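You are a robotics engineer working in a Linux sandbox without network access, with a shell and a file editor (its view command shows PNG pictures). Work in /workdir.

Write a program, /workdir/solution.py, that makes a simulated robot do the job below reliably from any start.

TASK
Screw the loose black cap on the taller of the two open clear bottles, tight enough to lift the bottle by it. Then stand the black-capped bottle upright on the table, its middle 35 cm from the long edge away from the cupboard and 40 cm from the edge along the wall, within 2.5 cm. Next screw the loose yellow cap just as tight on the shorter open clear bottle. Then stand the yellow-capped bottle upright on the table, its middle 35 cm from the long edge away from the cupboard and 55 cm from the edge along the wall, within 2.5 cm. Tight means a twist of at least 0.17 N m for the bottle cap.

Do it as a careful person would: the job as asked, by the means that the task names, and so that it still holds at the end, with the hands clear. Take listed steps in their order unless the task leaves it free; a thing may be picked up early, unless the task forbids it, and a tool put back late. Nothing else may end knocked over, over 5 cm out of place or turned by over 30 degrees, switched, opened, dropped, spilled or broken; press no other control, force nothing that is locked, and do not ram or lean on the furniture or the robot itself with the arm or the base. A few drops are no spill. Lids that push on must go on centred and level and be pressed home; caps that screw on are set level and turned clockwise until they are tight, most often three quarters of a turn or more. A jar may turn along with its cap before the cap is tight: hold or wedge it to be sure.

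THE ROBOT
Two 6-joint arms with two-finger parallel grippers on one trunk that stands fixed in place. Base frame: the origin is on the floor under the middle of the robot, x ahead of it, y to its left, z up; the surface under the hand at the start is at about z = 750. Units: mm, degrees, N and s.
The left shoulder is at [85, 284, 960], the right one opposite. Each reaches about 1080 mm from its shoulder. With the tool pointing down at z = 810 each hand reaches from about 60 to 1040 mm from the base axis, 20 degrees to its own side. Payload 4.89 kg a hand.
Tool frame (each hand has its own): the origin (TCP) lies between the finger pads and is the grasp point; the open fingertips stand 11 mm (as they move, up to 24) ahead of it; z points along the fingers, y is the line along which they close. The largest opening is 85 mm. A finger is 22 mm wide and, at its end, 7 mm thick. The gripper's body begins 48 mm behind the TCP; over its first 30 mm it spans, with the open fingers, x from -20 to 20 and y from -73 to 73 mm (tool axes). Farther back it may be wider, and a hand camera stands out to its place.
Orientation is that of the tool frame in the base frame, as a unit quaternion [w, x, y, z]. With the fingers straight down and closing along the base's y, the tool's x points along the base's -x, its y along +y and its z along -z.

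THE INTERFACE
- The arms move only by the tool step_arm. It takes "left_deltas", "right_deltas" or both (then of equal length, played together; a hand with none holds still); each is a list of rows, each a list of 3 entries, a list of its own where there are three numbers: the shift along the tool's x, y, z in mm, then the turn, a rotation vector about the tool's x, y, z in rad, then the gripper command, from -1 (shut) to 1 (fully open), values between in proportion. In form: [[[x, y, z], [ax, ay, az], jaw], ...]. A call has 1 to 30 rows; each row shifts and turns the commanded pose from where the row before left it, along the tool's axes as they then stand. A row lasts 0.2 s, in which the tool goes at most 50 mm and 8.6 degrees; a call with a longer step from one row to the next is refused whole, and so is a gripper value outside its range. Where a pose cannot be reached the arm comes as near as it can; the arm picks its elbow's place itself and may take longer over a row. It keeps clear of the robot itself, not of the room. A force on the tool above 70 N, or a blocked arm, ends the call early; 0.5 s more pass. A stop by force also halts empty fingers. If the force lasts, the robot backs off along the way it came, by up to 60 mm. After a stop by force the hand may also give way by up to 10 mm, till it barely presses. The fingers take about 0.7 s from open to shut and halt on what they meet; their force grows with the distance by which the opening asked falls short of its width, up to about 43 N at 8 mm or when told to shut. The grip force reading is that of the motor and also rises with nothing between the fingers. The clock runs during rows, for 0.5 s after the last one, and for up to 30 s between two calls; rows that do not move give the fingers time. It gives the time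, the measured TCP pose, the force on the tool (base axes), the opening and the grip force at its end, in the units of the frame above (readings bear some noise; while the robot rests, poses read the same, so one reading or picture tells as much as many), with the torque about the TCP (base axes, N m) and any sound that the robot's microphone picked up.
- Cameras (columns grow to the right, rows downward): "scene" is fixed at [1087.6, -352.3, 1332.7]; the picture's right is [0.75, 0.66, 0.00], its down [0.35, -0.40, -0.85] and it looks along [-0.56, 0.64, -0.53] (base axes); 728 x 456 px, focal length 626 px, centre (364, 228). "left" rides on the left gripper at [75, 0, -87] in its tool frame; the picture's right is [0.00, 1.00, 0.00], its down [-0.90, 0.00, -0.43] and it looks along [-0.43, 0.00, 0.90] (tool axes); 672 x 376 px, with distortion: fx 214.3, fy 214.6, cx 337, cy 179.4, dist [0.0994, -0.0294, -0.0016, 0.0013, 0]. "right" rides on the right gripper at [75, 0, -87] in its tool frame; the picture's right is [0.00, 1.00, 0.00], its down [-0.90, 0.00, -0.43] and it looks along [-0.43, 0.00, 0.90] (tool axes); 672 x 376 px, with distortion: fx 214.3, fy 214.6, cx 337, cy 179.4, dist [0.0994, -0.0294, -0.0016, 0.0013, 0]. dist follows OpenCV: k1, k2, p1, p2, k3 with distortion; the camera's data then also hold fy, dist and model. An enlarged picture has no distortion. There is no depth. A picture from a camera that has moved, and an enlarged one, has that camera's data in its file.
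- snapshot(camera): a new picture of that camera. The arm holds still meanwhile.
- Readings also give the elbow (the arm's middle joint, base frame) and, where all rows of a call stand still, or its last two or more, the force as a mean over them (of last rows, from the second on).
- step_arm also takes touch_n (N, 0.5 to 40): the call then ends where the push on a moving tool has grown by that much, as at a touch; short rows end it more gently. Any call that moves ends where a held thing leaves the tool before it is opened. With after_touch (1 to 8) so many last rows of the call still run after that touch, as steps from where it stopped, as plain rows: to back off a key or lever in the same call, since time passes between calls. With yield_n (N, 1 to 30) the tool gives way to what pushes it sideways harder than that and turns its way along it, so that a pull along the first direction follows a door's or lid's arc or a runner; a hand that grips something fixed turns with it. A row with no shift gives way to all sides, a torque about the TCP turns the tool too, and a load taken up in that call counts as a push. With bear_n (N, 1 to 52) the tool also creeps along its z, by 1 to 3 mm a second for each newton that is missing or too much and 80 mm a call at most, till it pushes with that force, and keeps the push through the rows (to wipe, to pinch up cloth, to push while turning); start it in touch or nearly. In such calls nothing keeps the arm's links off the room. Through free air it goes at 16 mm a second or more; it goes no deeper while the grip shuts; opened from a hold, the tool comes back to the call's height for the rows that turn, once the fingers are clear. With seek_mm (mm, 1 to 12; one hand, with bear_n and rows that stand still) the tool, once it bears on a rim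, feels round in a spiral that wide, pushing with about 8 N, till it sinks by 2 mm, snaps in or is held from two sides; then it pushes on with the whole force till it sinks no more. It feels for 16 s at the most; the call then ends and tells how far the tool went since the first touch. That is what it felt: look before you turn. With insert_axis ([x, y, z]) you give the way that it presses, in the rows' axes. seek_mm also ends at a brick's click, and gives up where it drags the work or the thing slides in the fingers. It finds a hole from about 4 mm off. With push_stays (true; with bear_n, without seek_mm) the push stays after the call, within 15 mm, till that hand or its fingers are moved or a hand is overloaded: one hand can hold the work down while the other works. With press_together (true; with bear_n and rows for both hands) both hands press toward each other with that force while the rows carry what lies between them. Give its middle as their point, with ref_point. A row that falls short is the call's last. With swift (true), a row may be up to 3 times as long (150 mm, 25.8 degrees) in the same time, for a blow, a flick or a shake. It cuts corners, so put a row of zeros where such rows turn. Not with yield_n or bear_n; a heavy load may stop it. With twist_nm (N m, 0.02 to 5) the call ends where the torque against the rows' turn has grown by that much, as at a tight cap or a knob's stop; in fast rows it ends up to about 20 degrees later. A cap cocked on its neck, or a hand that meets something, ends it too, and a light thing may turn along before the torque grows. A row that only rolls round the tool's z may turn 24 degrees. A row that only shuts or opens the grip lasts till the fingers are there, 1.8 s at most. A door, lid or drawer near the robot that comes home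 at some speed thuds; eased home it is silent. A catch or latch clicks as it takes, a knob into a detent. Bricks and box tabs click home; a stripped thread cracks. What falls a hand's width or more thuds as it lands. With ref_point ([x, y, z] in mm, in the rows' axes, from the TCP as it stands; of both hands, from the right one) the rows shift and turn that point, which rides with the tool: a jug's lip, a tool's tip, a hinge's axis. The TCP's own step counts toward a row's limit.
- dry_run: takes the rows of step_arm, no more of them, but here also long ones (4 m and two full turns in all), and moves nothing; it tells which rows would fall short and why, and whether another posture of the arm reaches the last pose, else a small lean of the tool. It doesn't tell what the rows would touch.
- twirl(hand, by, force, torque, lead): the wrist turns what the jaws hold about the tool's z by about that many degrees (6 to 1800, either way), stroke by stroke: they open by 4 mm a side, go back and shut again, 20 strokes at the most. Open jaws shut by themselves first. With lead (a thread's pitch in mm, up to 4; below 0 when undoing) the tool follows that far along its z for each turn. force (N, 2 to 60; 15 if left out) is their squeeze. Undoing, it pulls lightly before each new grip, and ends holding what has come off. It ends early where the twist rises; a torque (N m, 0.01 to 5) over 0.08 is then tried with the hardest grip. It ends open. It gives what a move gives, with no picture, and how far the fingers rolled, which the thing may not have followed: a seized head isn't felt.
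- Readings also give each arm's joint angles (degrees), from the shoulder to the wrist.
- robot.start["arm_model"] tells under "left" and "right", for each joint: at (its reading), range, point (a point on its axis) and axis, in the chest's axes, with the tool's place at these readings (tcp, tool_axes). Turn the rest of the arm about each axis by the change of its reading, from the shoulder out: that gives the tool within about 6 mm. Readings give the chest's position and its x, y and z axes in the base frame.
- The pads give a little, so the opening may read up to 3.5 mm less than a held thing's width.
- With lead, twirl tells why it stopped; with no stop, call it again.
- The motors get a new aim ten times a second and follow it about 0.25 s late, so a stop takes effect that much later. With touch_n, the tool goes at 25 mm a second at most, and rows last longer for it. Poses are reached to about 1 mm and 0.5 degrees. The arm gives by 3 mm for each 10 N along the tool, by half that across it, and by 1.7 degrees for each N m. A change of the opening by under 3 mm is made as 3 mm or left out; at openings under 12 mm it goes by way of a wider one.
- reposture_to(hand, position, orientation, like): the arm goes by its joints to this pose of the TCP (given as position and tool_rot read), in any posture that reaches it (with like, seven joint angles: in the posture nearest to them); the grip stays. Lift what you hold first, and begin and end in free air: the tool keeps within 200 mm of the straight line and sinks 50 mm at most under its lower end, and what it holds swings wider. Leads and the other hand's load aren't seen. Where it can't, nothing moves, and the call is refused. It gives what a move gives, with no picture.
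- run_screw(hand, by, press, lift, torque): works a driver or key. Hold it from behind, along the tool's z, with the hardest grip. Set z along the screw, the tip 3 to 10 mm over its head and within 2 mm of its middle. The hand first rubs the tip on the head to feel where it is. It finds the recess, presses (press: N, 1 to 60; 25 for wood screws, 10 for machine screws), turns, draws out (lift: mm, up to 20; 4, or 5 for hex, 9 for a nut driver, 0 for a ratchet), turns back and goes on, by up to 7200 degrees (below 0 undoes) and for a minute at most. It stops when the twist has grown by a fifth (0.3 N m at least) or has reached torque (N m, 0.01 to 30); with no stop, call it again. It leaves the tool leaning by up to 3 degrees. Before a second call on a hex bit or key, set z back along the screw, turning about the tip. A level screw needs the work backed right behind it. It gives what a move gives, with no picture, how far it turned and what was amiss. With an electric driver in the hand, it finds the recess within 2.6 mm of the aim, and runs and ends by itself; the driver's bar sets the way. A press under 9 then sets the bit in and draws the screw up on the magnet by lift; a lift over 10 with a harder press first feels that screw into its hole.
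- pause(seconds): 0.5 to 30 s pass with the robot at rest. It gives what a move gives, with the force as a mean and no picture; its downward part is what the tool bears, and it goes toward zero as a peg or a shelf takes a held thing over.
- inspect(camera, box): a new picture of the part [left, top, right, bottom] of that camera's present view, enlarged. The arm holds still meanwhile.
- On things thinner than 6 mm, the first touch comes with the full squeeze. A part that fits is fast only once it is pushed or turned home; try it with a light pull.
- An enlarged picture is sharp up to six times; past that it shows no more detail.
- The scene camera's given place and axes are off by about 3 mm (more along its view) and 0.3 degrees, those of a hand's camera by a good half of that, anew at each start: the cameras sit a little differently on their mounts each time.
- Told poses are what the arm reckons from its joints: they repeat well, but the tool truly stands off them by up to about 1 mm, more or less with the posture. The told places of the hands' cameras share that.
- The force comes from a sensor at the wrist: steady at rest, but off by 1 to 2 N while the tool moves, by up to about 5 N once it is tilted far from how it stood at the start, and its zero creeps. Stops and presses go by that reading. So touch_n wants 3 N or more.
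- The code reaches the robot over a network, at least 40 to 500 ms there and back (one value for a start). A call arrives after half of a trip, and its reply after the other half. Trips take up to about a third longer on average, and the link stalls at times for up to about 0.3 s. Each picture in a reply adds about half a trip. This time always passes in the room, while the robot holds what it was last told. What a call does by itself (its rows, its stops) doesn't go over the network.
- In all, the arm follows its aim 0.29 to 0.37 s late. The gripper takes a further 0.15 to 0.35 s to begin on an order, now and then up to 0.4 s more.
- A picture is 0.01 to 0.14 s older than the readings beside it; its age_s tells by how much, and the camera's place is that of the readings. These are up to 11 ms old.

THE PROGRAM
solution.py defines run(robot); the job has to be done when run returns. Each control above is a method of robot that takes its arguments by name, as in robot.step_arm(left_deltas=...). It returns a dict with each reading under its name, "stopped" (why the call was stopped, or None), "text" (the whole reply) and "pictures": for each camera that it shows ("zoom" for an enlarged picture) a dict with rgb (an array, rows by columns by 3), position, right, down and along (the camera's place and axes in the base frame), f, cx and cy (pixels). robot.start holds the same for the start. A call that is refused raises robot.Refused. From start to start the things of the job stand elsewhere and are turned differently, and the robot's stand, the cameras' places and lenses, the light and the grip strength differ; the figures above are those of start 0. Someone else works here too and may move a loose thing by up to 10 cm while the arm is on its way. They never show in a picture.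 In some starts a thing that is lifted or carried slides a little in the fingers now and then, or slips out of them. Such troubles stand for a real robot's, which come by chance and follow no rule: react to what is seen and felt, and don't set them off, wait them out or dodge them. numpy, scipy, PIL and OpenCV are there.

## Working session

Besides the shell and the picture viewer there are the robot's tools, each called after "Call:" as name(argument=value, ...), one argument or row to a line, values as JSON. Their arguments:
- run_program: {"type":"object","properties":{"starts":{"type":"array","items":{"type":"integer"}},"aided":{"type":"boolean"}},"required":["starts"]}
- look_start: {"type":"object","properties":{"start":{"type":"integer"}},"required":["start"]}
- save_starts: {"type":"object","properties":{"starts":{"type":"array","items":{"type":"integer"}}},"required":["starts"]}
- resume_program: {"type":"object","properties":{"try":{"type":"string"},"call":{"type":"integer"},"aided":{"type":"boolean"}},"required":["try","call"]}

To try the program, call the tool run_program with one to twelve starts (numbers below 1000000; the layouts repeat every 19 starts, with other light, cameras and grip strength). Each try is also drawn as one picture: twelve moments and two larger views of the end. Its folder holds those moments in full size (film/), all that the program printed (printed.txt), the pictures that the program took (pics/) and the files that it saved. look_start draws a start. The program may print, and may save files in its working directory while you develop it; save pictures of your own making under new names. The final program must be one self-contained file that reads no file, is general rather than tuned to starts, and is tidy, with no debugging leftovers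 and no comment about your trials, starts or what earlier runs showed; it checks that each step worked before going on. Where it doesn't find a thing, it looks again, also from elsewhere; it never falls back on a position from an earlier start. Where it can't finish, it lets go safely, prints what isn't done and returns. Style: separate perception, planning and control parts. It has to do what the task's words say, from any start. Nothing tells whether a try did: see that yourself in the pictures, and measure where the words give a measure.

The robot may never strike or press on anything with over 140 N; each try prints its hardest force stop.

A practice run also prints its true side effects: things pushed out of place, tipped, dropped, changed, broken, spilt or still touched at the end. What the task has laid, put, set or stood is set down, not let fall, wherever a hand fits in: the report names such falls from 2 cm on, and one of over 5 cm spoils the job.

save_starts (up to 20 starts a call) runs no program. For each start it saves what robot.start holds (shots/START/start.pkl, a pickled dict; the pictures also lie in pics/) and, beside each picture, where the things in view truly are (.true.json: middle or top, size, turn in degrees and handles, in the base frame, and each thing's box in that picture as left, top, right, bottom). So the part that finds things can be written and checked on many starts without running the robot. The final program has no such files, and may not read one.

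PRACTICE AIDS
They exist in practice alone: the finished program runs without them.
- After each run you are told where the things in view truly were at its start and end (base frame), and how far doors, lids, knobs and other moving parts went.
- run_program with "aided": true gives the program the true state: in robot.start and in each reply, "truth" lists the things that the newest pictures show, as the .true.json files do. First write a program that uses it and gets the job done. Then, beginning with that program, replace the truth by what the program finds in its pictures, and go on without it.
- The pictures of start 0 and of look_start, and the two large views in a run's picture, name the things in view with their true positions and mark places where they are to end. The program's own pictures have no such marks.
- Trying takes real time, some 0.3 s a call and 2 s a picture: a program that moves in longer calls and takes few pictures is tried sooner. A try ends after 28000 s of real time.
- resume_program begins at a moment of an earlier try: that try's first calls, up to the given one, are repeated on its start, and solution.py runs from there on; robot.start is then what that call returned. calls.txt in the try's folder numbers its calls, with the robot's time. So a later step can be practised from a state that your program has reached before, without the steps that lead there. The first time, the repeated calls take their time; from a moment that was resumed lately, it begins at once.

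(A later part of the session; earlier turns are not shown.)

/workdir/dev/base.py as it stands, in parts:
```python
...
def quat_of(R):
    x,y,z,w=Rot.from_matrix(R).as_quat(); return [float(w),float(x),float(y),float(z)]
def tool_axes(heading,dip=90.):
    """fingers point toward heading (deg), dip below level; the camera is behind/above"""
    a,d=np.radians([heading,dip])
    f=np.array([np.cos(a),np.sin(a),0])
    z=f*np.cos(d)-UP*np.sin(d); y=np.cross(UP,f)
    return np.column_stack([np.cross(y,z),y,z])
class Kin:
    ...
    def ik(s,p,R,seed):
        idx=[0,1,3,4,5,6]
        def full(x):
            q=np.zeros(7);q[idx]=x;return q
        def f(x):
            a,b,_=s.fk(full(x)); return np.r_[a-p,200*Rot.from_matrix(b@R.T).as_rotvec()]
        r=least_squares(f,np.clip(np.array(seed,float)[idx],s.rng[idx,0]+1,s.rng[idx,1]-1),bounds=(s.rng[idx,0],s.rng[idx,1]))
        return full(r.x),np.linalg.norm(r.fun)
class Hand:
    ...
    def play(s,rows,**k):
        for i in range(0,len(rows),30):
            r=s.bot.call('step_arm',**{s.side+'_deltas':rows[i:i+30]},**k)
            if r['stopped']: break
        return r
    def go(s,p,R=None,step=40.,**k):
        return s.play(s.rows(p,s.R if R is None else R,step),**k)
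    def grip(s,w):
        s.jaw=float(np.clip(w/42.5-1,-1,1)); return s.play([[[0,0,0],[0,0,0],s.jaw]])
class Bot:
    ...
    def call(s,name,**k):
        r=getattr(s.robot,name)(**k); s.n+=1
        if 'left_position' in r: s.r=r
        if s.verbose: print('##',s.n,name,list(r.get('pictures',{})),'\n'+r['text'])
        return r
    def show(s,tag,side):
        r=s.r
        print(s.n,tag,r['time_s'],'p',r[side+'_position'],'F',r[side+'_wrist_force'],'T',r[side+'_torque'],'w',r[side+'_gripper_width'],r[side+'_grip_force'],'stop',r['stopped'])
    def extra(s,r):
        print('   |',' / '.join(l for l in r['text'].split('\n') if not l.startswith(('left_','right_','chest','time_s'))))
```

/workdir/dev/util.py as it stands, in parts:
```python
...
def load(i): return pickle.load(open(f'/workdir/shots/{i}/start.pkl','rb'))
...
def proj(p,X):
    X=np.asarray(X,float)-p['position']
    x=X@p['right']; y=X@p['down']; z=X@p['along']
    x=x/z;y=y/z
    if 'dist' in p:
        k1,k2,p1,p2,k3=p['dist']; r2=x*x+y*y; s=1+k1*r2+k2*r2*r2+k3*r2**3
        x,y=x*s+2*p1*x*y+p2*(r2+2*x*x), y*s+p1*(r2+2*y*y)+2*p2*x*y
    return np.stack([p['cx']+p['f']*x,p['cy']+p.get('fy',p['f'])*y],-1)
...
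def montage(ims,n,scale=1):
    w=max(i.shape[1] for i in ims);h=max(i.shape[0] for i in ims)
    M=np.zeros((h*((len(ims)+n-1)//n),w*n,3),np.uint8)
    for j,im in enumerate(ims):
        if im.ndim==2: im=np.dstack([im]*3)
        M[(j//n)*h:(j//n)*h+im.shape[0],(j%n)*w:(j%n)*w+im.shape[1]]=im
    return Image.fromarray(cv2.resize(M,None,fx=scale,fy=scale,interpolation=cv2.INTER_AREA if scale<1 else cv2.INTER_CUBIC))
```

View /workdir/dev/a.png

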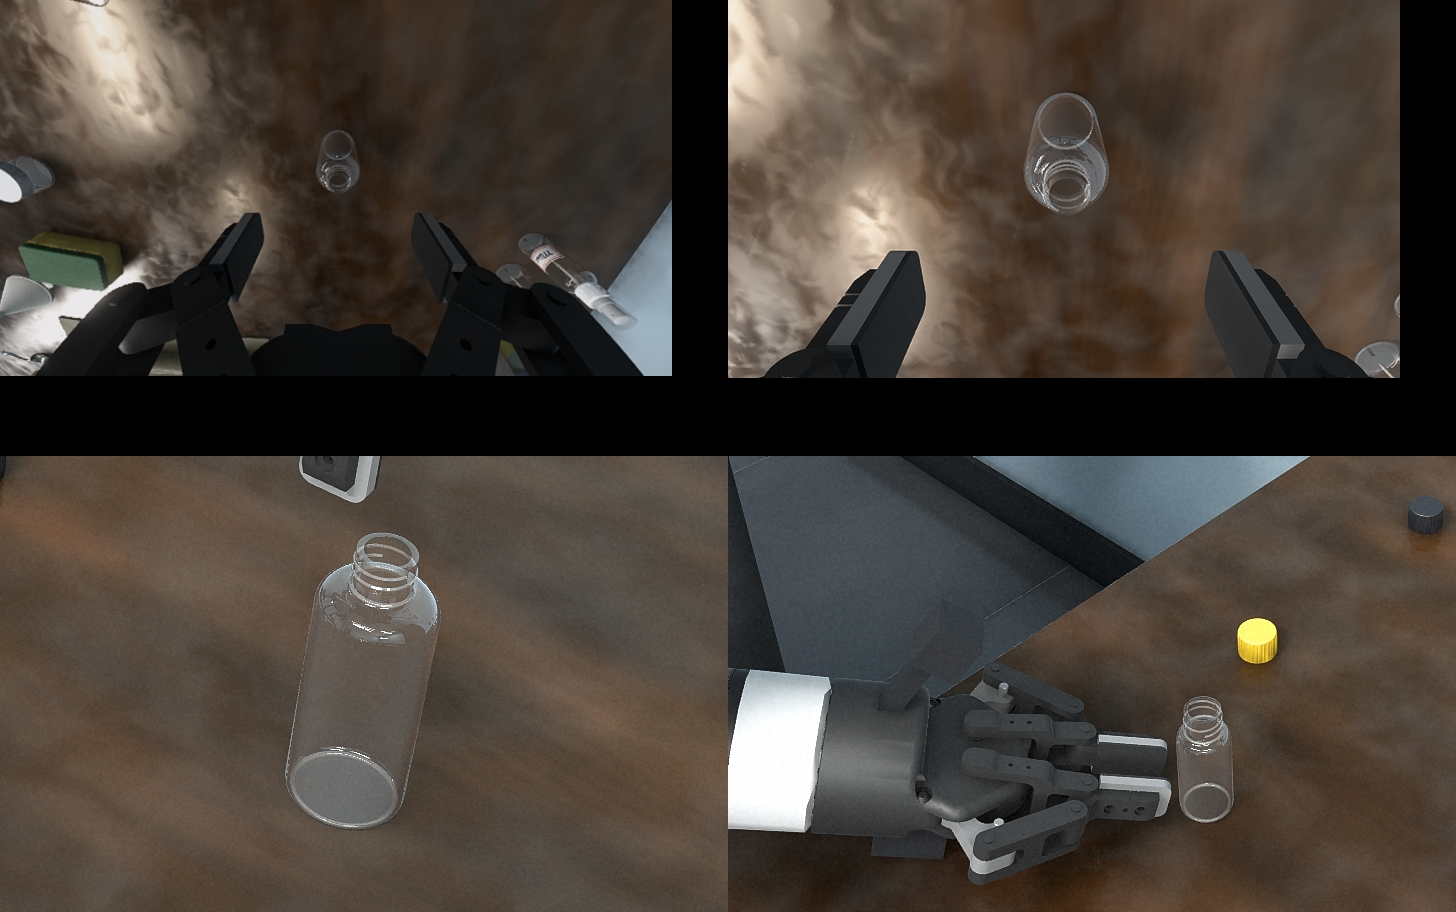

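```bash
cd /workdir/dev; ls ../runs/003_start0; python3 -c "
from util import *
out=pickle.load(open('../runs/003_start0/geo.pkl','rb'))
ims=[]
for k,(pic,p,R,w) in enumerate(out):
    ax=R[:,0] if k==0 else R[:,1]
    U,V=np.meshgrid(np.arange(-120,120,.4),np.arange(-190,40,.4))
    uv=proj(pic,p+U[...,None]*ax+V[...,None]*R[:,2]).astype(np.float32)
    o=cv2.remap(pic['rgb'],uv[...,0],uv[...,1],cv2.INTER_LINEAR)
    o=(255*(o/255.)**.6).astype(np.uint8)
    for u in range(-120,120,20):
        o[::5,int((u+120)/.4)]=(255,0,0) if u else (0,255,0); cv2.putText(o,str(u),(int((u+120)/.4),570),0,.4,(255,255,0))
    for v in range(-180,40,20):
        o[int((v+190)/.4),::5]=(255,0,0) if v else (0,255,0); cv2.putText(o,str(v),(0,int((v+190)/.4)),0,.4,(255,255,0))
    ims.append(o)
montage(ims,2).save('a.png')"
```

```text
calls.txt
film
film.png
geo.pkl
pics
printed.txt
solution.py
```

View /workdir/dev/a.png

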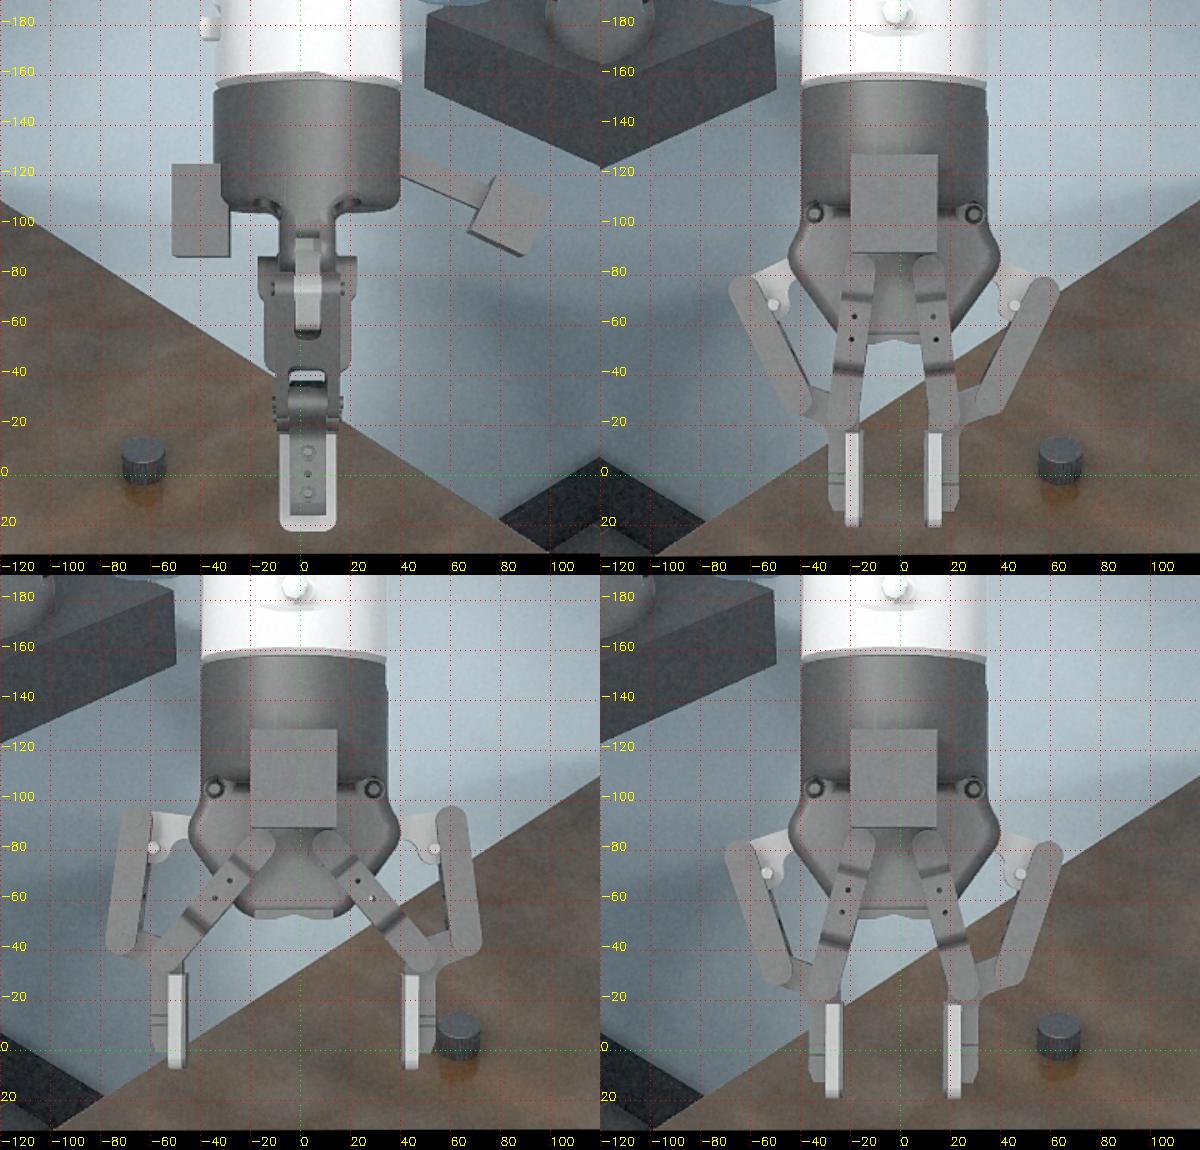

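```bash
cd /workdir; cat > dev/e3.py <<'EOF'
def tr(b,cam='right'):
    r=b.call('snapshot',camera=cam)
    for t in r['truth']:
        if 'centre' in t and np.hypot(t['centre'][0]-712,t['centre'][1]-3)<60: print('     ',{k:v for k,v in t.items() if k not in('box','size')})
def run(robot):
    b=Bot(robot); L,Rr=b.L,b.R
    K=Kin(robot.start,'right')
    H=40.; f=np.array([np.cos(np.radians(H)),np.sin(np.radians(H)),0])
    Rs=tool_axes(H+180,180-20)
    small=np.array([712,3,750.]); cap=np.array([650,110,750.])
    p=small-120*f+[0,0,200]
    q,e=K.ik(p,Rs,[6,46,0,101,36,-48,-14])
    b.call('reposture_to',hand='right',position=p.tolist(),orientation=quat_of(Rs),like=q.tolist())
    Rr.jaw=60/42.5-1
    Rr.go(small-80*f+[0,0,50],Rs); Rr.go(small-80*f+[0,0,28],Rs); b.show('a','right')
    Rr.go(small-5*f+[0,0,28],Rs,step=15); Rr.go(small-5*f+[0,0,28],Rs); b.show('a','right')
    Rr.grip(0); b.show('grip','right'); tr(b)
    Rt=tool_axes(H-45)
    L.jaw=45/42.5-1
    L.go(cap+[0,0,90],Rt); L.go(cap+[0,0,40],Rt);L.go(cap+[0,0,24.5],Rt,step=8); b.show('at cap','left')
    b.call('inspect',camera='left',box=[237,130,437,242])
    L.grip(0); b.show('grip','left')
    L.go(cap+[0,0,130],Rt); b.call('inspect',camera='left',box=[237,130,437,242])
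    L.go(small+[0,0,125],Rt); L.go(small+[0,0,100],Rt,step=10); L.go(small+[0,0,100],Rt); b.show('above','left'); b.extra(b.r)
    tr(b); b.call('inspect',camera='left',box=[237,130,437,242])
    r=L.go(small+[0,0,75],Rt,step=2,touch_n=4); b.show('touch','left'); b.extra(r); tr(b)
    for k in range(3):
        r=L.play([[[0,0,0],[0,0,0],-1]]*3,bear_n=6); b.show('bear','left'); b.extra(r)
        break
    for k in range(8):
        for j in range(3):
            r=L.play([[[0,0,0.09],[0,0,np.radians(10)],-1]]*3,twist_nm=0.15); b.show('turn','left')
            if r['stopped']: break
        tr(b)
        if r['stopped']: b.extra(r); break
        L.grip(32)
        L.play([[[0,0,0],[0,0,-np.radians(22.5)],L.jaw]]*4); L.grip(0); b.show('regrip','left')
    b.call('inspect',camera='scene',box=[200,290,460,456])
    L.grip(40); L.go(L.p+[0,0,80]); Rr.grip(60); Rr.go(Rr.p-60*f); tr(b)
EOF
cat dev/base.py dev/e3.py > solution.py
```

```text
(no output)
```

Call:
run_program(
  starts=[0],
  aided=true,
)

```text
start 0: the program ran to its end; ended at 68 s after 44 calls; force stops 0; side effects: none; picture: runs/004_start0/film.png
truly, at the start (base frame, mm): large travel bottle middle [853.0, 219.0, 803.0], turned 122.0 degrees; table top top [1000.0, 25.0, 750.0], turned 0.0 degrees; small travel bottle middle [712.0, 3.0, 785.0], turned -39.0 degrees; bottle cap middle [650.0, 280.0, 758.0], turned 0.0 degrees; bottle cap middle [650.0, 110.0, 758.0], turned 0.0 degrees
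truly, at the end (base frame, mm): large travel bottle middle [853.0, 219.0, 803.0], turned 122.0 degrees; table top top [1000.0, 25.0, 750.0], turned 0.0 degrees; small travel bottle middle [712.0, 1.0, 785.0], turned -38.0 degrees; bottle cap middle [712.0, 1.0, 818.0], turned 170.0 degrees; jar lid middle [890.0, -150.0, 779.0], turned 0.0 degrees; travel jar middle [890.0, -150.0, 766.0], turned 0.0 degrees; bottle cap middle [650.0, 280.0, 758.0], turned 0.0 degrees; medium travel bottle middle [900.0, -280.0, 793.0], turned -85.0 degrees; bottle cap middle [900.0, -280.0, 831.0], turned -85.0 degrees; sponge middle [1020.0, -150.0, 766.0]; medium travel bottle middle [990.0, -285.0, 793.0], turned -95.0 degrees; bottle cap middle [990.0, -285.0, 831.0], turned -95.0 degrees; dosing cup middle [1095.0, -30.0, 774.0], turned -70.0 degrees
tle', 'centre': [713.0, 3.0, 785.0], 'yaw': -39.0, 'tilt': 0, 'foot_top_z': [750.0, 821.0]}
      {'name': 'bottle cap', 'centre': [711.0, 2.0, 829.0], 'yaw': 0.0, 'tilt': 0, 'foot_top_z': [821.0, 837.0]}
22 bear 34.1 p [711.8, 2.8, 844.9] F [-1.9, 0.8, 6.1] T [-0.05, -0.1, 0.0] w 23.9 42.3 stop None
   | left joints allow a turn about the tool's z of: [190.0, -150.0]
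23 turn 35.9 p [711.5, 3.1, 842.1] F [1.4, 0.7, 0.9] T [-0.12, 0.02, 0.08] w 23.9 43.0 stop None
24 turn 37.6 p [712.0, 3.3, 841.3] F [0.9, 0.2, 0.7] T [-0.04, -0.03, 0.08] w 23.9 42.7 stop None
25 turn 39.3 p [711.3, 2.8, 840.9] F [-0.1, 0.1, 0.0] T [-0.02, -0.02, 0.01] w 23.9 42.6 stop None
      {'name': 'small travel bottle', 'centre': [713.0, 3.0, 785.0], 'yaw': -39.0, 'tilt': 0, 'foot_top_z': [750.0, 821.0]}
      {'name': 'bottle cap', 'centre': [712.0, 3.0, 825.0], 'yaw': -90.0, 'tilt': 0, 'foot_top_z': [816.0, 833.0]}
29 regrip 45.9 p [711.5, 3.5, 840.8] F [-0.2, 3.3, 0.9] T [-0.04, -0.07, 0.0] w 23.9 43.0 stop None
30 turn 47.7 p [711.4, 3.9, 840.6] F [1.4, 3.4, 0.1] T [-0.01, -0.01, 0.13] w 23.9 43.2 stop None
31 turn 49.4 p [711.9, 3.9, 840.3] F [1.5, 4.4, 0.9] T [0.03, -0.09, 0.05] w 23.9 43.0 stop None
32 turn 51.0 p [712.2, 3.9, 839.9] F [2.7, 4.3, 0.6] T [-0.07, -0.11, 0.03] w 23.9 42.9 stop None
      {'name': 'small travel bottle', 'centre': [712.0, 1.0, 785.0], 'yaw': -38.0, 'tilt': 1, 'foot_top_z': [750.0, 821.0]}
      {'name': 'bottle cap', 'centre': [712.0, 2.0, 818.0], 'yaw': -179.0, 'tilt': 1, 'foot_top_z': [810.0, 827.0]}
36 regrip 58.2 p [711.9, 3.7, 840.5] F [0.0, 2.6, 0.9] T [0.07, -0.04, 0.01] w 23.9 42.6 stop None
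37 turn 60.0 p [711.5, 3.8, 840.2] F [-0.3, 1.4, 0.0] T [-0.15, -0.13, -0.07] w 23.9 42.5 stop stopped in row 3 (left hand): the torque grew by the amount asked; the commanded pose is now the measured one
      {'name': 'small travel bottle', 'centre': [712.0, 2.0, 786.0], 'yaw': -38.0, 'tilt': 1, 'foot_top_z': [750.0, 821.0]}
      {'name': 'bottle cap', 'centre': [713.0, 2.0, 818.0], 'yaw': 170.0, 'tilt': 2, 'foot_top_z': [810.0, 827.0]}
   | left joints allow a turn about the tool's z of: [160.0, -180.0] / stopped in row 3 (left hand): the torque grew by the amount asked; the commanded pose is now the measured one
      {'name': 'small travel bottle', 'centre': [712.0, 1.0, 785.0], 'yaw': -38.0, 'tilt': 0, 'foot_top_z': [750.0, 820.0]}
      {'name': 'bottle cap', 'centre': [712.0, 1.0, 818.0], 'yaw': 170.0, 'tilt': 0, 'foot_top_z': [810.0, 826.0]}
```

```bash
cd /workdir; cat runs/004*/printed.txt | cut -c1-260; ls runs/004*/pics/*.png | xargs -n1 basename | tr '\n' ' '
```

```text
3 a 7.3 p [651.1, -47.8, 778.3] F [-4.4, 2.5, -3.0] T [0.15, -0.48, -0.55] w 60.4 0.1 stop None
5 a 10.7 p [708.6, -1.1, 777.5] F [-4.7, 2.6, -2.8] T [0.13, -0.49, -0.58] w 60.4 0.0 stop None
6 grip 12.7 p [708.3, -0.7, 777.5] F [-4.4, 2.4, -3.2] T [0.18, -0.53, -0.54] w 27.9 42.9 stop None
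      {'name': 'small travel bottle', 'centre': [713.0, 2.0, 785.0], 'yaw': -39.0, 'tilt': 0, 'foot_top_z': [750.0, 821.0]}
10 at cap 19.1 p [650.1, 109.3, 774.3] F [-0.1, 0.7, -0.1] T [-0.11, -0.03, 0.0] w 45.2 0.1 stop None
12 grip 21.5 p [650.1, 109.4, 774.4] F [-0.1, 0.5, 0.1] T [-0.09, -0.04, 0.0] w 23.9 42.8 stop None
17 above 28.7 p [711.6, 2.6, 849.4] F [0.5, -0.5, 0.2] T [0.07, 0.07, 0.01] w 23.9 43.2 stop None
   | left joints allow a turn about the tool's z of: [190.0, -150.0]
      {'name': 'small travel bottle', 'centre': [713.0, 3.0, 785.0], 'yaw': -39.0, 'tilt': 0, 'foot_top_z': [750.0, 821.0]}
      {'name': 'bottle cap', 'centre': [711.0, 2.0, 833.0], 'yaw': 0.0, 'tilt': 0, 'foot_top_z': [825.0, 841.0]}
20 touch 31.8 p [711.3, 3.1, 845.0] F [-0.6, 0.1, 0.9] T [-0.03, -0.09, 0.0] w 23.9 42.4 stop stopped in row 5 (left hand): the force on the tool changed by as much as was asked; the commanded pose now lies on the row's line, as far along as the tool got
   | left joints allow a turn about the tool's z of: [190.0, -150.0] / stopped in row 5 (left hand): the force on the tool changed by as much as was asked; the commanded pose now lies on the row's line, as far along as the tool got
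      {'name': 'small travel bottle', 'centre': [713.0, 3.0, 785.0], 'yaw': -39.0, 'tilt': 0, 'foot_top_z': [750.0, 821.0]}
      {'name': 'bottle cap', 'centre': [711.0, 2.0, 829.0], 'yaw': 0.0, 'tilt': 0, 'foot_top_z': [821.0, 837.0]}
22 bear 34.1 p [711.8, 2.8, 844.9] F [-1.9, 0.8, 6.1] T [-0.05, -0.1, 0.0] w 23.9 42.3 stop None
   | left joints allow a turn about the tool's z of: [190.0, -150.0]
23 turn 35.9 p [711.5, 3.1, 842.1] F [1.4, 0.7, 0.9] T [-0.12, 0.02, 0.08] w 23.9 43.0 stop None
24 turn 37.6 p [712.0, 3.3, 841.3] F [0.9, 0.2, 0.7] T [-0.04, -0.03, 0.08] w 23.9 42.7 stop None
25 turn 39.3 p [711.3, 2.8, 840.9] F [-0.1, 0.1, 0.0] T [-0.02, -0.02, 0.01] w 23.9 42.6 stop None
      {'name': 'small travel bottle', 'centre': [713.0, 3.0, 785.0], 'yaw': -39.0, 'tilt': 0, 'foot_top_z': [750.0, 821.0]}
      {'name': 'bottle cap', 'centre': [712.0, 3.0, 825.0], 'yaw': -90.0, 'tilt': 0, 'foot_top_z': [816.0, 833.0]}
29 regrip 45.9 p [711.5, 3.5, 840.8] F [-0.2, 3.3, 0.9] T [-0.04, -0.07, 0.0] w 23.9 43.0 stop None
30 turn 47.7 p [711.4, 3.9, 840.6] F [1.4, 3.4, 0.1] T [-0.01, -0.01, 0.13] w 23.9 43.2 stop None
31 turn 49.4 p [711.9, 3.9, 840.3] F [1.5, 4.4, 0.9] T [0.03, -0.09, 0.05] w 23.9 43.0 stop None
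32 turn 51.0 p [712.2, 3.9, 839.9] F [2.7, 4.3, 0.6] T [-0.07, -0.11, 0.03] w 23.9 42.9 stop None
      {'name': 'small travel bottle', 'centre': [712.0, 1.0, 785.0], 'yaw': -38.0, 'tilt': 1, 'foot_top_z': [750.0, 821.0]}
      {'name': 'bottle cap', 'centre': [712.0, 2.0, 818.0], 'yaw': -179.0, 'tilt': 1, 'foot_top_z': [810.0, 827.0]}
36 regrip 58.2 p [711.9, 3.7, 840.5] F [0.0, 2.6, 0.9] T [0.07, -0.04, 0.01] w 23.9 42.6 stop None
37 turn 60.0 p [711.5, 3.8, 840.2] F [-0.3, 1.4, 0.0] T [-0.15, -0.13, -0.07] w 23.9 42.5 stop stopped in row 3 (left hand): the torque grew by the amount asked; the commanded pose is now the measured one
      {'name': 'small travel bottle', 'centre': [712.0, 2.0, 786.0], 'yaw': -38.0, 'tilt': 1, 'foot_top_z': [750.0, 821.0]}
      {'name': 'bottle cap', 'centre': [713.0, 2.0, 818.0], 'yaw': 170.0, 'tilt': 2, 'foot_top_z': [810.0, 827.0]}
   | left joints allow a turn about the tool's z of: [160.0, -180.0] / stopped in row 3 (left hand): the torque grew by the amount asked; the commanded pose is now the measured one
      {'name': 'small travel bottle', 'centre': [712.0, 1.0, 785.0], 'yaw': -38.0, 'tilt': 0, 'foot_top_z': [750.0, 820.0]}
      {'name': 'bottle cap', 'centre': [712.0, 1.0, 818.0], 'yaw': 170.0, 'tilt': 0, 'foot_top_z': [810.0, 826.0]}
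000_left.png 000_right.png 000_scene.png 009_right.png 014_zoom.png 017_zoom.png 022_right.png 023_zoom.png 026_right.png 032_right.png 041_right.png 047_right.png 048_zoom.png 054_right.png 
```

```bash
cd /workdir/dev; python3 -c "
from util import *
ims=[np.array(Image.open(f'../runs/004_start0/pics/{n}.png').convert('RGB')) for n in ['014_zoom','017_zoom','022_right','023_zoom','047_right','048_zoom']]
montage(ims,2).save('a.png')"
```

```text
(no output)
```

View /workdir/dev/a.png

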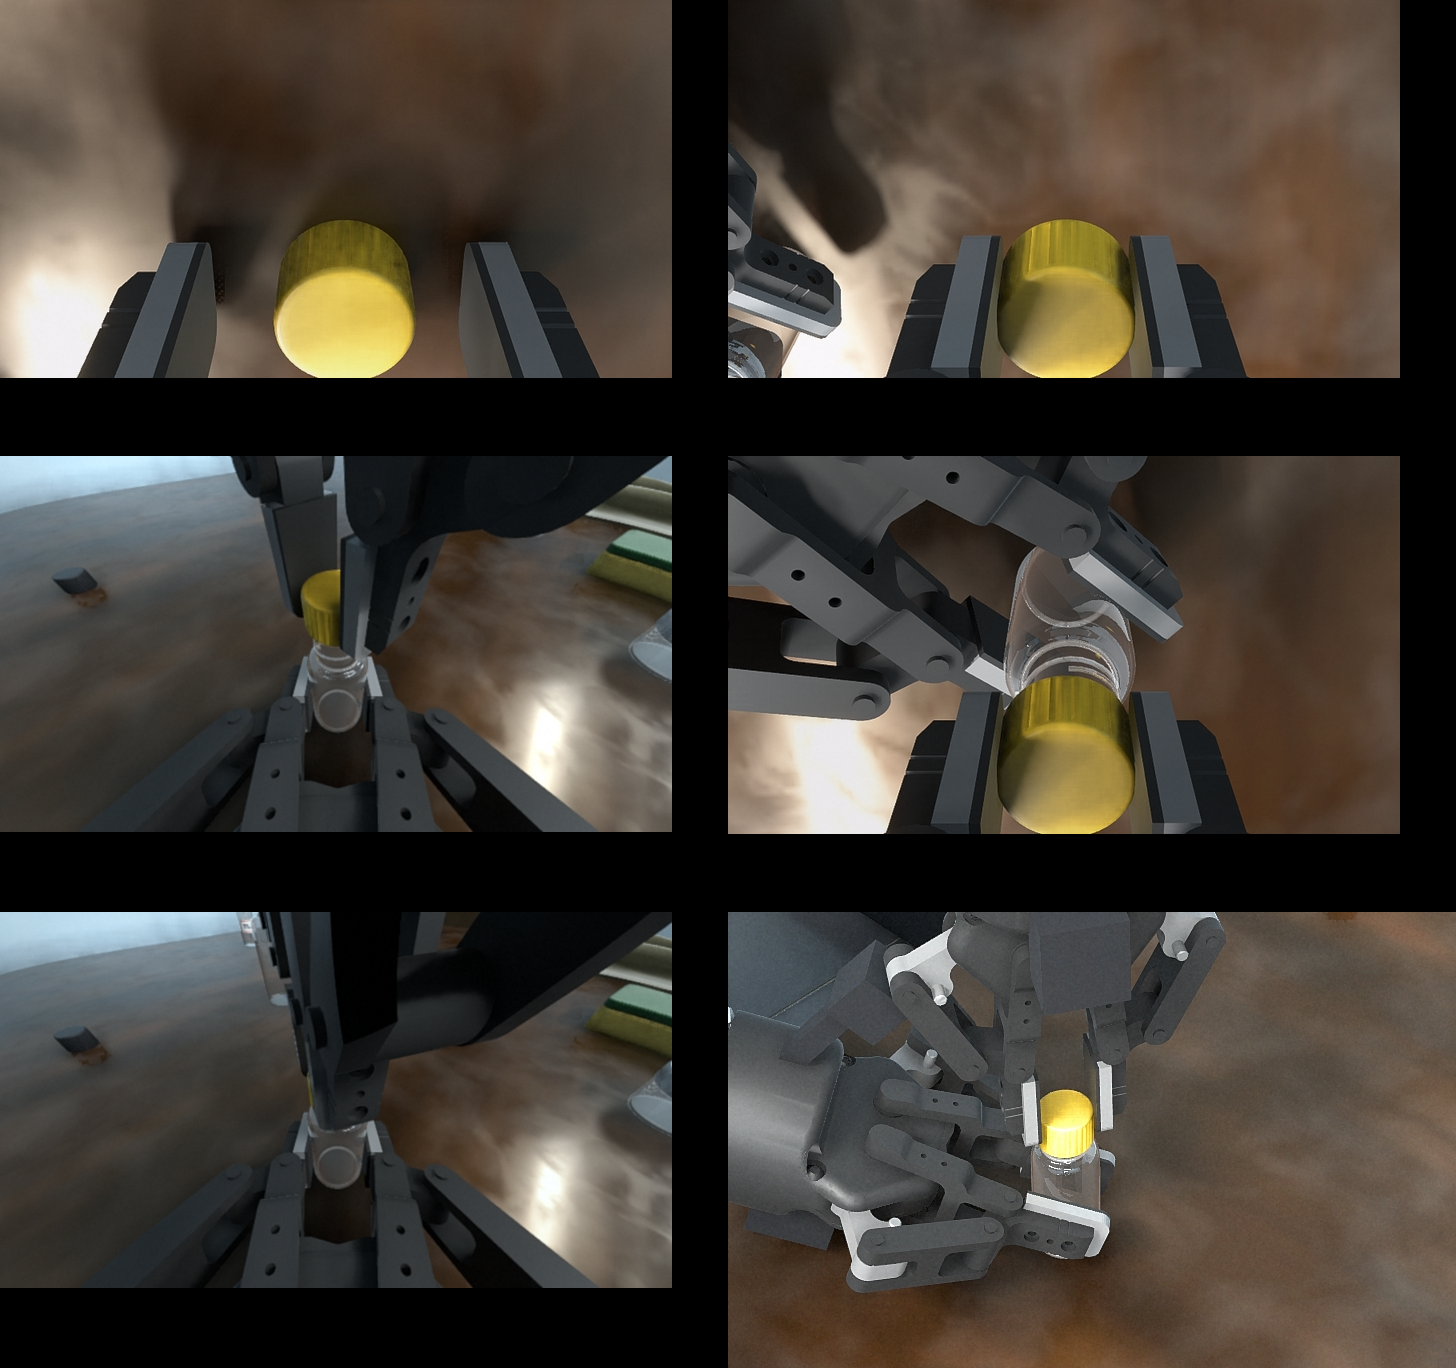

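```bash
cd /workdir; cat > dev/e4.py <<'EOF'
def tr(b,cam='right'):
    r=b.call('snapshot',camera=cam)
    print('     ',[(t['centre'],t['yaw'],t['tilt']) for t in r['truth'] if 'centre' in t and np.hypot(t['centre'][0]-712,t['centre'][1]-3)<60])
def hd(R): return np.degrees(np.arctan2(-R[1,0],-R[0,0]))
def sh(b,tag):
    r=b.r; print(b.n,tag,'%.1f'%hd(b.L.R),r['left_position'],r['left_wrist_force'],'Tz',r['left_torque'][2],r['right_torque'][2],'w',r['left_gripper_width'],(r['stopped'] or '')[:70],[l for l in r['text'].split('\n') if not l.startswith(('left','right_','chest','time_s','stopped'))])
def run(robot):
    b=Bot(robot); L,Rr=b.L,b.R
    K=Kin(robot.start,'right')
    H=40.; f=np.array([np.cos(np.radians(H)),np.sin(np.radians(H)),0])
    Rs=tool_axes(H+180,180-20)
    small=np.array([712,3,750.]); cap=np.array([650,110,750.])
    p=small-120*f+[0,0,200]
    q,e=K.ik(p,Rs,[6,46,0,101,36,-48,-14])
    b.call('reposture_to',hand='right',position=p.tolist(),orientation=quat_of(Rs),like=q.tolist())
    Rr.jaw=60/42.5-1
    Rr.go(small-80*f+[0,0,50],Rs); Rr.go(small-80*f+[0,0,28],Rs)
    Rr.go(small-5*f+[0,0,28],Rs,step=15); Rr.go(small-5*f+[0,0,28],Rs)
    Rr.grip(0)
    Rt=tool_axes(H+45)
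    L.jaw=45/42.5-1
    L.go(cap+[0,0,90],Rt); L.go(cap+[0,0,40],Rt);L.go(cap+[0,0,24.5],Rt,step=8); L.go(cap+[0,0,24.5],Rt); sh(b,'at cap')
    L.grip(0)
    L.go(cap+[0,0,130],Rt)
    n=small+[1,0,0]
    L.go(n+[0,0,125],Rt); L.go(n+[0,0,100],Rt,step=10)
    for k in range(3): L.go(n+[0,0,100],Rt); sh(b,'above')
    tr(b)
    r=L.go(n+[0,0,75],Rt,step=2,touch_n=4); sh(b,'touch'); tr(b)
    r=L.play([[[0,0,0],[0,0,0],-1]]*3,bear_n=6,seek_mm=4); sh(b,'seek'); tr(b)
    for k in range(7):
        for j in range(6):
            r=L.play([[[0,0,0.045],[0,0,np.radians(5)],-1]]*3+[[[0,0,0],[0,0,0],-1]]*3); sh(b,'turn')
            if abs(r['left_torque'][2])>1.0: break
        tr(b)
        if abs(r['left_torque'][2])>1.0: break
        L.grip(32); sh(b,'open')
        L.go(L.p,Rt); L.grip(0); sh(b,'regrip')
    L.grip(40); L.go(L.p+[0,0,80]); Rr.grip(60); Rr.go(Rr.p-60*f); tr(b)
EOF
cat dev/base.py dev/e4.py > solution.py
```

```text
(no output)
```

Call:
run_program(
  starts=[0],
  aided=true,
)

```text
start 0: the program ran to its end; ended at 199 s after 97 calls; force stops 0; side effects: none; picture: runs/005_start0/film.png
truly, at the start (base frame, mm): large travel bottle middle [853.0, 219.0, 803.0], turned 122.0 degrees; table top top [1000.0, 25.0, 750.0], turned 0.0 degrees; small travel bottle middle [712.0, 3.0, 785.0], turned -39.0 degrees; bottle cap middle [650.0, 280.0, 758.0], turned 0.0 degrees; bottle cap middle [650.0, 110.0, 758.0], turned 0.0 degrees
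truly, at the end (base frame, mm): large travel bottle middle [853.0, 219.0, 803.0], turned 122.0 degrees; table top top [1000.0, 25.0, 750.0], turned 0.0 degrees; small travel bottle middle [712.0, 3.0, 785.0], turned -39.0 degrees; bottle cap middle [712.0, 3.0, 816.0], turned 0.0 degrees; jar lid middle [890.0, -150.0, 779.0], turned 0.0 degrees; travel jar middle [890.0, -150.0, 766.0], turned 0.0 degrees; bottle cap middle [650.0, 280.0, 758.0], turned 0.0 degrees; medium travel bottle middle [900.0, -280.0, 793.0], turned -85.0 degrees; bottle cap middle [900.0, -280.0, 831.0], turned -85.0 degrees; sponge middle [1020.0, -150.0, 766.0]; bottle cap middle [990.0, -285.0, 831.0], turned -95.0 degrees; dosing cup middle [1095.0, -30.0, 774.0], turned -70.0 degrees; medium travel bottle middle [990.0, -285.0, 793.0], turned -95.0 degrees
z 0.02 -0.64 w 23.9  []
57 turn 10.4 [713.0, 3.6, 835.4] [-0.4, 0.2, 0.1] Tz 0.13 -0.68 w 23.9  []
58 turn -4.8 [713.2, 4.0, 835.0] [-1.1, -0.7, -0.4] Tz 0.22 -0.74 w 23.9  []
      [([713.0, 3.0, 786.0], -39.0, 1), ([713.0, 3.0, 816.0], 1.0, 1)]
60 open -5.0 [713.3, 4.3, 836.0] [-0.5, 0.4, -0.3] Tz -0.01 -0.6 w 31.9  []
62 regrip 84.6 [713.2, 4.2, 836.1] [-1.4, 1.0, 0.5] Tz 0.01 -0.54 w 23.9  []
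63 turn 71.4 [712.5, 3.5, 836.2] [-1.0, -2.2, 0.4] Tz 0.84 -1.37 w 23.9  []
64 turn 55.8 [712.4, 3.7, 836.2] [-0.8, -1.4, -0.4] Tz 0.5 -1.02 w 23.9  []
65 turn 41.0 [713.1, 4.4, 836.3] [0.8, 0.9, 0.3] Tz 0.68 -1.19 w 23.9  []
66 turn 26.1 [714.3, 5.2, 836.1] [4.2, 2.0, 0.2] Tz 0.61 -1.07 w 23.9  []
67 turn 11.0 [712.9, 3.9, 836.1] [1.4, 1.1, 0.0] Tz 0.56 -1.12 w 24.3  []
68 turn -3.7 [712.2, 4.2, 836.3] [-3.8, 0.2, 1.3] Tz 0.76 -1.27 w 23.6  []
      [([714.0, 3.0, 786.0], -40.0, 1), ([714.0, 3.0, 816.0], -3.0, 1)]
70 open -5.3 [712.5, 4.2, 835.3] [-0.2, 0.5, 0.4] Tz -0.01 -0.54 w 31.9  []
72 regrip 85.2 [712.7, 4.4, 835.9] [-0.3, 0.2, 0.4] Tz -0.01 -0.55 w 23.9  []
73 turn 71.8 [712.9, 3.3, 835.9] [-1.6, -2.5, 0.2] Tz 0.8 -1.33 w 23.9  []
74 turn 55.9 [713.2, 4.9, 835.8] [0.2, 1.6, 0.5] Tz 0.51 -1.07 w 23.9  []
75 turn 41.5 [712.6, 3.9, 835.9] [-2.3, -1.5, -0.2] Tz 0.74 -1.3 w 23.9  []
76 turn 26.3 [713.5, 4.5, 835.9] [2.5, 1.1, 0.2] Tz 0.57 -1.1 w 23.9  []
77 turn 11.3 [712.7, 4.1, 836.1] [-1.4, 0.2, 0.0] Tz 0.6 -1.12 w 24.3  []
78 turn -3.4 [713.7, 4.0, 835.7] [2.0, -1.0, -0.4] Tz 0.76 -1.27 w 23.6  []
      [([712.0, 3.0, 785.0], -40.0, 1), ([712.0, 4.0, 816.0], -3.0, 1)]
80 open -4.9 [713.0, 4.8, 836.1] [-0.5, 0.3, -0.5] Tz -0.03 -0.51 w 31.9  []
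82 regrip 85.2 [712.8, 4.5, 836.1] [-0.1, 1.0, -0.1] Tz -0.02 -0.55 w 23.9  []
83 turn 71.8 [712.5, 3.4, 836.2] [-0.2, -1.6, 0.3] Tz 0.81 -1.28 w 23.9  []
84 turn 55.9 [713.2, 4.7, 835.9] [0.8, 1.7, -0.5] Tz 0.53 -1.07 w 23.9  []
85 turn 41.2 [712.9, 4.0, 836.0] [-1.4, -1.0, -0.3] Tz 0.71 -1.18 w 23.9  []
86 turn 26.0 [714.0, 4.7, 836.0] [2.4, 0.5, 0.0] Tz 0.56 -1.1 w 23.9  []
87 turn 11.0 [712.8, 4.1, 835.9] [-0.5, -0.5, 0.0] Tz 0.57 -1.09 w 24.3  []
88 turn -3.7 [712.4, 4.0, 835.9] [-2.9, 0.9, -0.1] Tz 0.73 -1.26 w 23.6  []
      [([713.0, 3.0, 785.0], -40.0, 1), ([714.0, 3.0, 816.0], -3.0, 1)]
90 open -4.8 [713.1, 4.6, 835.9] [-0.2, 0.9, -0.6] Tz -0.01 -0.53 w 31.9  []
92 regrip 84.8 [712.8, 4.3, 836.1] [-1.3, 0.5, 0.9] Tz 0.0 -0.52 w 23.9  []
      [([712.0, 3.0, 785.0], -39.0, 0), ([712.0, 3.0, 816.0], 0.0, 0)]
```

```bash
cd /workdir; cat runs/005*/printed.txt | cut -c1-300
```

```text
10 at cap 85.1 [650.0, 110.1, 774.7] [-0.4, -0.3, 0.5] Tz 0.02 -0.51 w 45.2  []
15 above 84.9 [713.3, 3.0, 849.9] [-0.2, 0.3, 0.1] Tz 0.01 -0.53 w 23.9  []
16 above 84.9 [712.8, 3.6, 849.9] [0.0, 0.3, -0.4] Tz 0.01 -0.56 w 23.9  []
17 above 85.4 [712.4, 2.1, 850.0] [-0.2, 0.1, 0.3] Tz -0.01 -0.47 w 23.9  []
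      [([712.0, 3.0, 785.0], -39.0, 0), ([713.0, 2.0, 833.0], 0.0, 0)]
19 touch 85.4 [712.9, 2.7, 845.1] [-0.8, -0.4, 0.4] Tz 0.0 -0.54 w 23.9 stopped in row 6 (left hand): the force on the tool changed by as much []
      [([712.0, 3.0, 785.0], -39.0, 0), ([713.0, 2.0, 829.0], 0.0, 0)]
21 seek 85.2 [712.7, 4.1, 835.8] [-0.9, -0.3, 2.0] Tz 0.01 -0.51 w 23.9 stopped in row 3 (left hand): it sank and bears again, or is held from ['the left tool went since the first touch: [-0.4, 1.8, -9.5]']
      [([712.0, 3.0, 785.0], -39.0, 1), ([713.0, 4.0, 819.0], 0.0, 1)]
23 turn 70.4 [712.7, 4.1, 835.7] [0.1, 0.2, 0.1] Tz 0.04 -0.55 w 23.9  []
24 turn 55.4 [712.6, 4.2, 835.6] [-0.1, 0.1, -0.2] Tz 0.04 -0.54 w 23.9  []
25 turn 40.4 [712.6, 4.2, 835.5] [-0.1, 0.3, 0.0] Tz 0.02 -0.54 w 23.9  []
26 turn 25.3 [712.5, 4.3, 835.3] [-0.4, 0.4, -0.2] Tz 0.03 -0.58 w 23.9  []
27 turn 10.4 [712.5, 4.5, 835.2] [0.5, -0.1, 0.2] Tz 0.04 -0.52 w 23.9  []
28 turn -4.7 [712.6, 4.4, 835.1] [-1.0, 0.2, -0.9] Tz 0.04 -0.58 w 23.9  []
      [([713.0, 3.0, 786.0], -39.0, 1), ([713.0, 4.0, 818.0], -90.0, 1)]
30 open -4.7 [712.7, 4.3, 836.0] [-0.5, 0.3, 0.0] Tz 0.0 -0.52 w 31.9  []
32 regrip 85.1 [712.7, 4.1, 835.9] [-0.1, 0.0, 0.2] Tz 0.0 -0.55 w 23.9  []
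33 turn 70.2 [712.8, 4.1, 835.8] [-0.9, 0.8, 0.6] Tz 0.01 -0.56 w 23.9  []
34 turn 55.1 [712.7, 4.0, 835.7] [-0.4, 0.3, 0.4] Tz 0.01 -0.52 w 23.9  []
35 turn 39.9 [712.8, 4.1, 835.5] [-0.6, 0.1, -0.2] Tz 0.03 -0.56 w 23.9  []
36 turn 25.0 [712.8, 4.0, 835.5] [-0.9, 0.9, -0.6] Tz 0.01 -0.58 w 23.9  []
37 turn 10.2 [712.8, 3.9, 835.3] [-0.1, 0.9, -0.4] Tz 0.01 -0.57 w 23.9  []
38 turn -5.0 [712.8, 3.8, 835.2] [-0.8, 1.1, -0.3] Tz 0.01 -0.58 w 23.9  []
      [([713.0, 3.0, 786.0], -39.0, 1), ([713.0, 3.0, 818.0], -179.0, 1)]
40 open -5.0 [712.8, 3.7, 835.2] [-0.7, 0.6, -0.2] Tz -0.01 -0.57 w 31.9  []
42 regrip 84.8 [712.7, 4.0, 835.8] [0.0, 0.0, 0.2] Tz 0.0 -0.55 w 23.9  []
43 turn 70.0 [712.8, 4.0, 835.7] [0.1, 0.3, -0.5] Tz 0.02 -0.59 w 23.9  []
44 turn 55.2 [712.8, 4.0, 835.6] [-0.6, 0.6, 0.0] Tz 0.02 -0.59 w 23.9  []
45 turn 40.0 [712.9, 3.9, 835.4] [-1.1, 0.7, -0.3] Tz 0.02 -0.59 w 23.9  []
46 turn 25.0 [712.9, 3.9, 835.3] [-0.5, 0.8, 0.5] Tz 0.02 -0.62 w 23.9  []
47 turn 9.9 [713.0, 3.8, 835.3] [-0.8, 0.7, 0.2] Tz 0.03 -0.65 w 23.9  []
48 turn -4.8 [713.1, 3.9, 835.2] [-0.8, 0.5, -0.1] Tz 0.03 -0.55 w 23.9  []
      [([713.0, 3.0, 786.0], -39.0, 1), ([713.0, 3.0, 817.0], 91.0, 1)]
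50 open -5.0 [713.1, 3.8, 835.5] [-0.8, 0.2, 0.3] Tz 0.0 -0.55 w 31.9  []
52 regrip 85.1 [712.9, 4.0, 835.6] [-0.3, 0.7, 0.3] Tz 0.0 -0.61 w 23.9  []
53 turn 69.9 [712.9, 3.9, 835.5] [-0.9, 0.1, -0.6] Tz 0.02 -0.62 w 23.9  []
54 turn 55.0 [712.8, 4.0, 835.3] [-0.2, 1.2, -0.2] Tz 0.01 -0.59 w 23.9  []
55 turn 40.1 [712.9, 3.9, 835.3] [-0.9, 0.7, -0.2] Tz 0.02 -0.6 w 23.9  []
56 turn 25.0 [712.9, 3.9, 835.2] [-0.8, 0.8, -0.4] Tz 0.02 -0.64 w 23.9  []
57 turn 10.4 [713.0, 3.6, 835.4] [-0.4, 0.2, 0.1] Tz 0.13 -0.68 w 23.9  []
58 turn -4.8 [713.2, 4.0, 835.0] [-1.1, -0.7, -0.4] Tz 0.22 -0.74 w 23.9  []
      [([713.0, 3.0, 786.0], -39.0, 1), ([713.0, 3.0, 816.0], 1.0, 1)]
60 open -5.0 [713.3, 4.3, 836.0] [-0.5, 0.4, -0.3] Tz -0.01 -0.6 w 31.9  []
62 regrip 84.6 [713.2, 4.2, 836.1] [-1.4, 1.0, 0.5] Tz 0.01 -0.54 w 23.9  []
63 turn 71.4 [712.5, 3.5, 836.2] [-1.0, -2.2, 0.4] Tz 0.84 -1.37 w 23.9  []
64 turn 55.8 [712.4, 3.7, 836.2] [-0.8, -1.4, -0.4] Tz 0.5 -1.02 w 23.9  []
65 turn 41.0 [713.1, 4.4, 836.3] [0.8, 0.9, 0.3] Tz 0.68 -1.19 w 23.9  []
66 turn 26.1 [714.3, 5.2, 836.1] [4.2, 2.0, 0.2] Tz 0.61 -1.07 w 23.9  []
67 turn 11.0 [712.9, 3.9, 836.1] [1.4, 1.1, 0.0] Tz 0.56 -1.12 w 24.3  []
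68 turn -3.7 [712.2, 4.2, 836.3] [-3.8, 0.2, 1.3] Tz 0.76 -1.27 w 23.6  []
      [([714.0, 3.0, 786.0], -40.0, 1), ([714.0, 3.0, 816.0], -3.0, 1)]
70 open -5.3 [712.5, 4.2, 835.3] [-0.2, 0.5, 0.4] Tz -0.01 -0.54 w 31.9  []
72 regrip 85.2 [712.7, 4.4, 835.9] [-0.3, 0.2, 0.4] Tz -0.01 -0.55 w 23.9  []
73 turn 71.8 [712.9, 3.3, 835.9] [-1.6, -2.5, 0.2] Tz 0.8 -1.33 w 23.9  []
74 turn 55.9 [713.2, 4.9, 835.8] [0.2, 1.6, 0.5] Tz 0.51 -1.07 w 23.9  []
75 turn 41.5 [712.6, 3.9, 835.9] [-2.3, -1.5, -0.2] Tz 0.74 -1.3 w 23.9  []
76 turn 26.3 [713.5, 4.5, 835.9] [2.5, 1.1, 0.2] Tz 0.57 -1.1 w 23.9  []
77 turn 11.3 [712.7, 4.1, 836.1] [-1.4, 0.2, 0.0] Tz 0.6 -1.12 w 24.3  []
78 turn -3.4 [713.7, 4.0, 835.7] [2.0, -1.0, -0.4] Tz 0.76 -1.27 w 23.6  []
      [([712.0, 3.0, 785.0], -40.0, 1), ([712.0, 4.0, 816.0], -3.0, 1)]
80 open -4.9 [713.0, 4.8, 836.1] [-0.5, 0.3, -0.5] Tz -0.03 -0.51 w 31.9  []
82 regrip 85.2 [712.8, 4.5, 836.1] [-0.1, 1.0, -0.1] Tz -0.02 -0.55 w 23.9  []
83 turn 71.8 [712.5, 3.4, 836.2] [-0.2, -1.6, 0.3] Tz 0.81 -1.28 w 23.9  []
84 turn 55.9 [713.2, 4.7, 835.9] [0.8, 1.7, -0.5] Tz 0.53 -1.07 w 23.9  []
85 turn 41.2 [712.9, 4.0, 836.0] [-1.4, -1.0, -0.3] Tz 0.71 -1.18 w 23.9  []
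86 turn 26.0 [714.0, 4.7, 836.0] [2.4, 0.5, 0.0] Tz 0.56 -1.1 w 23.9  []
87 turn 11.0 [712.8, 4.1, 835.9] [-0.5, -0.5, 0.0] Tz 0.57 -1.09 w 24.3  []
88 turn -3.7 [712.4, 4.0, 835.9] [-2.9, 0.9, -0.1] Tz 0.73 -1.26 w 23.6  []
      [([713.0, 3.0, 785.0], -40.0, 1), ([714.0, 3.0, 816.0], -3.0, 1)]
90 open -4.8 [713.1, 4.6, 835.9] [-0.2, 0.9, -0.6] Tz -0.01 -0.53 w 31.9  []
92 regrip 84.8 [712.8, 4.3, 836.1] [-1.3, 0.5, 0.9] Tz 0.0 -0.52 w 23.9  []
      [([712.0, 3.0, 785.0], -39.0, 0), ([712.0, 3.0, 816.0], 0.0, 0)]
```

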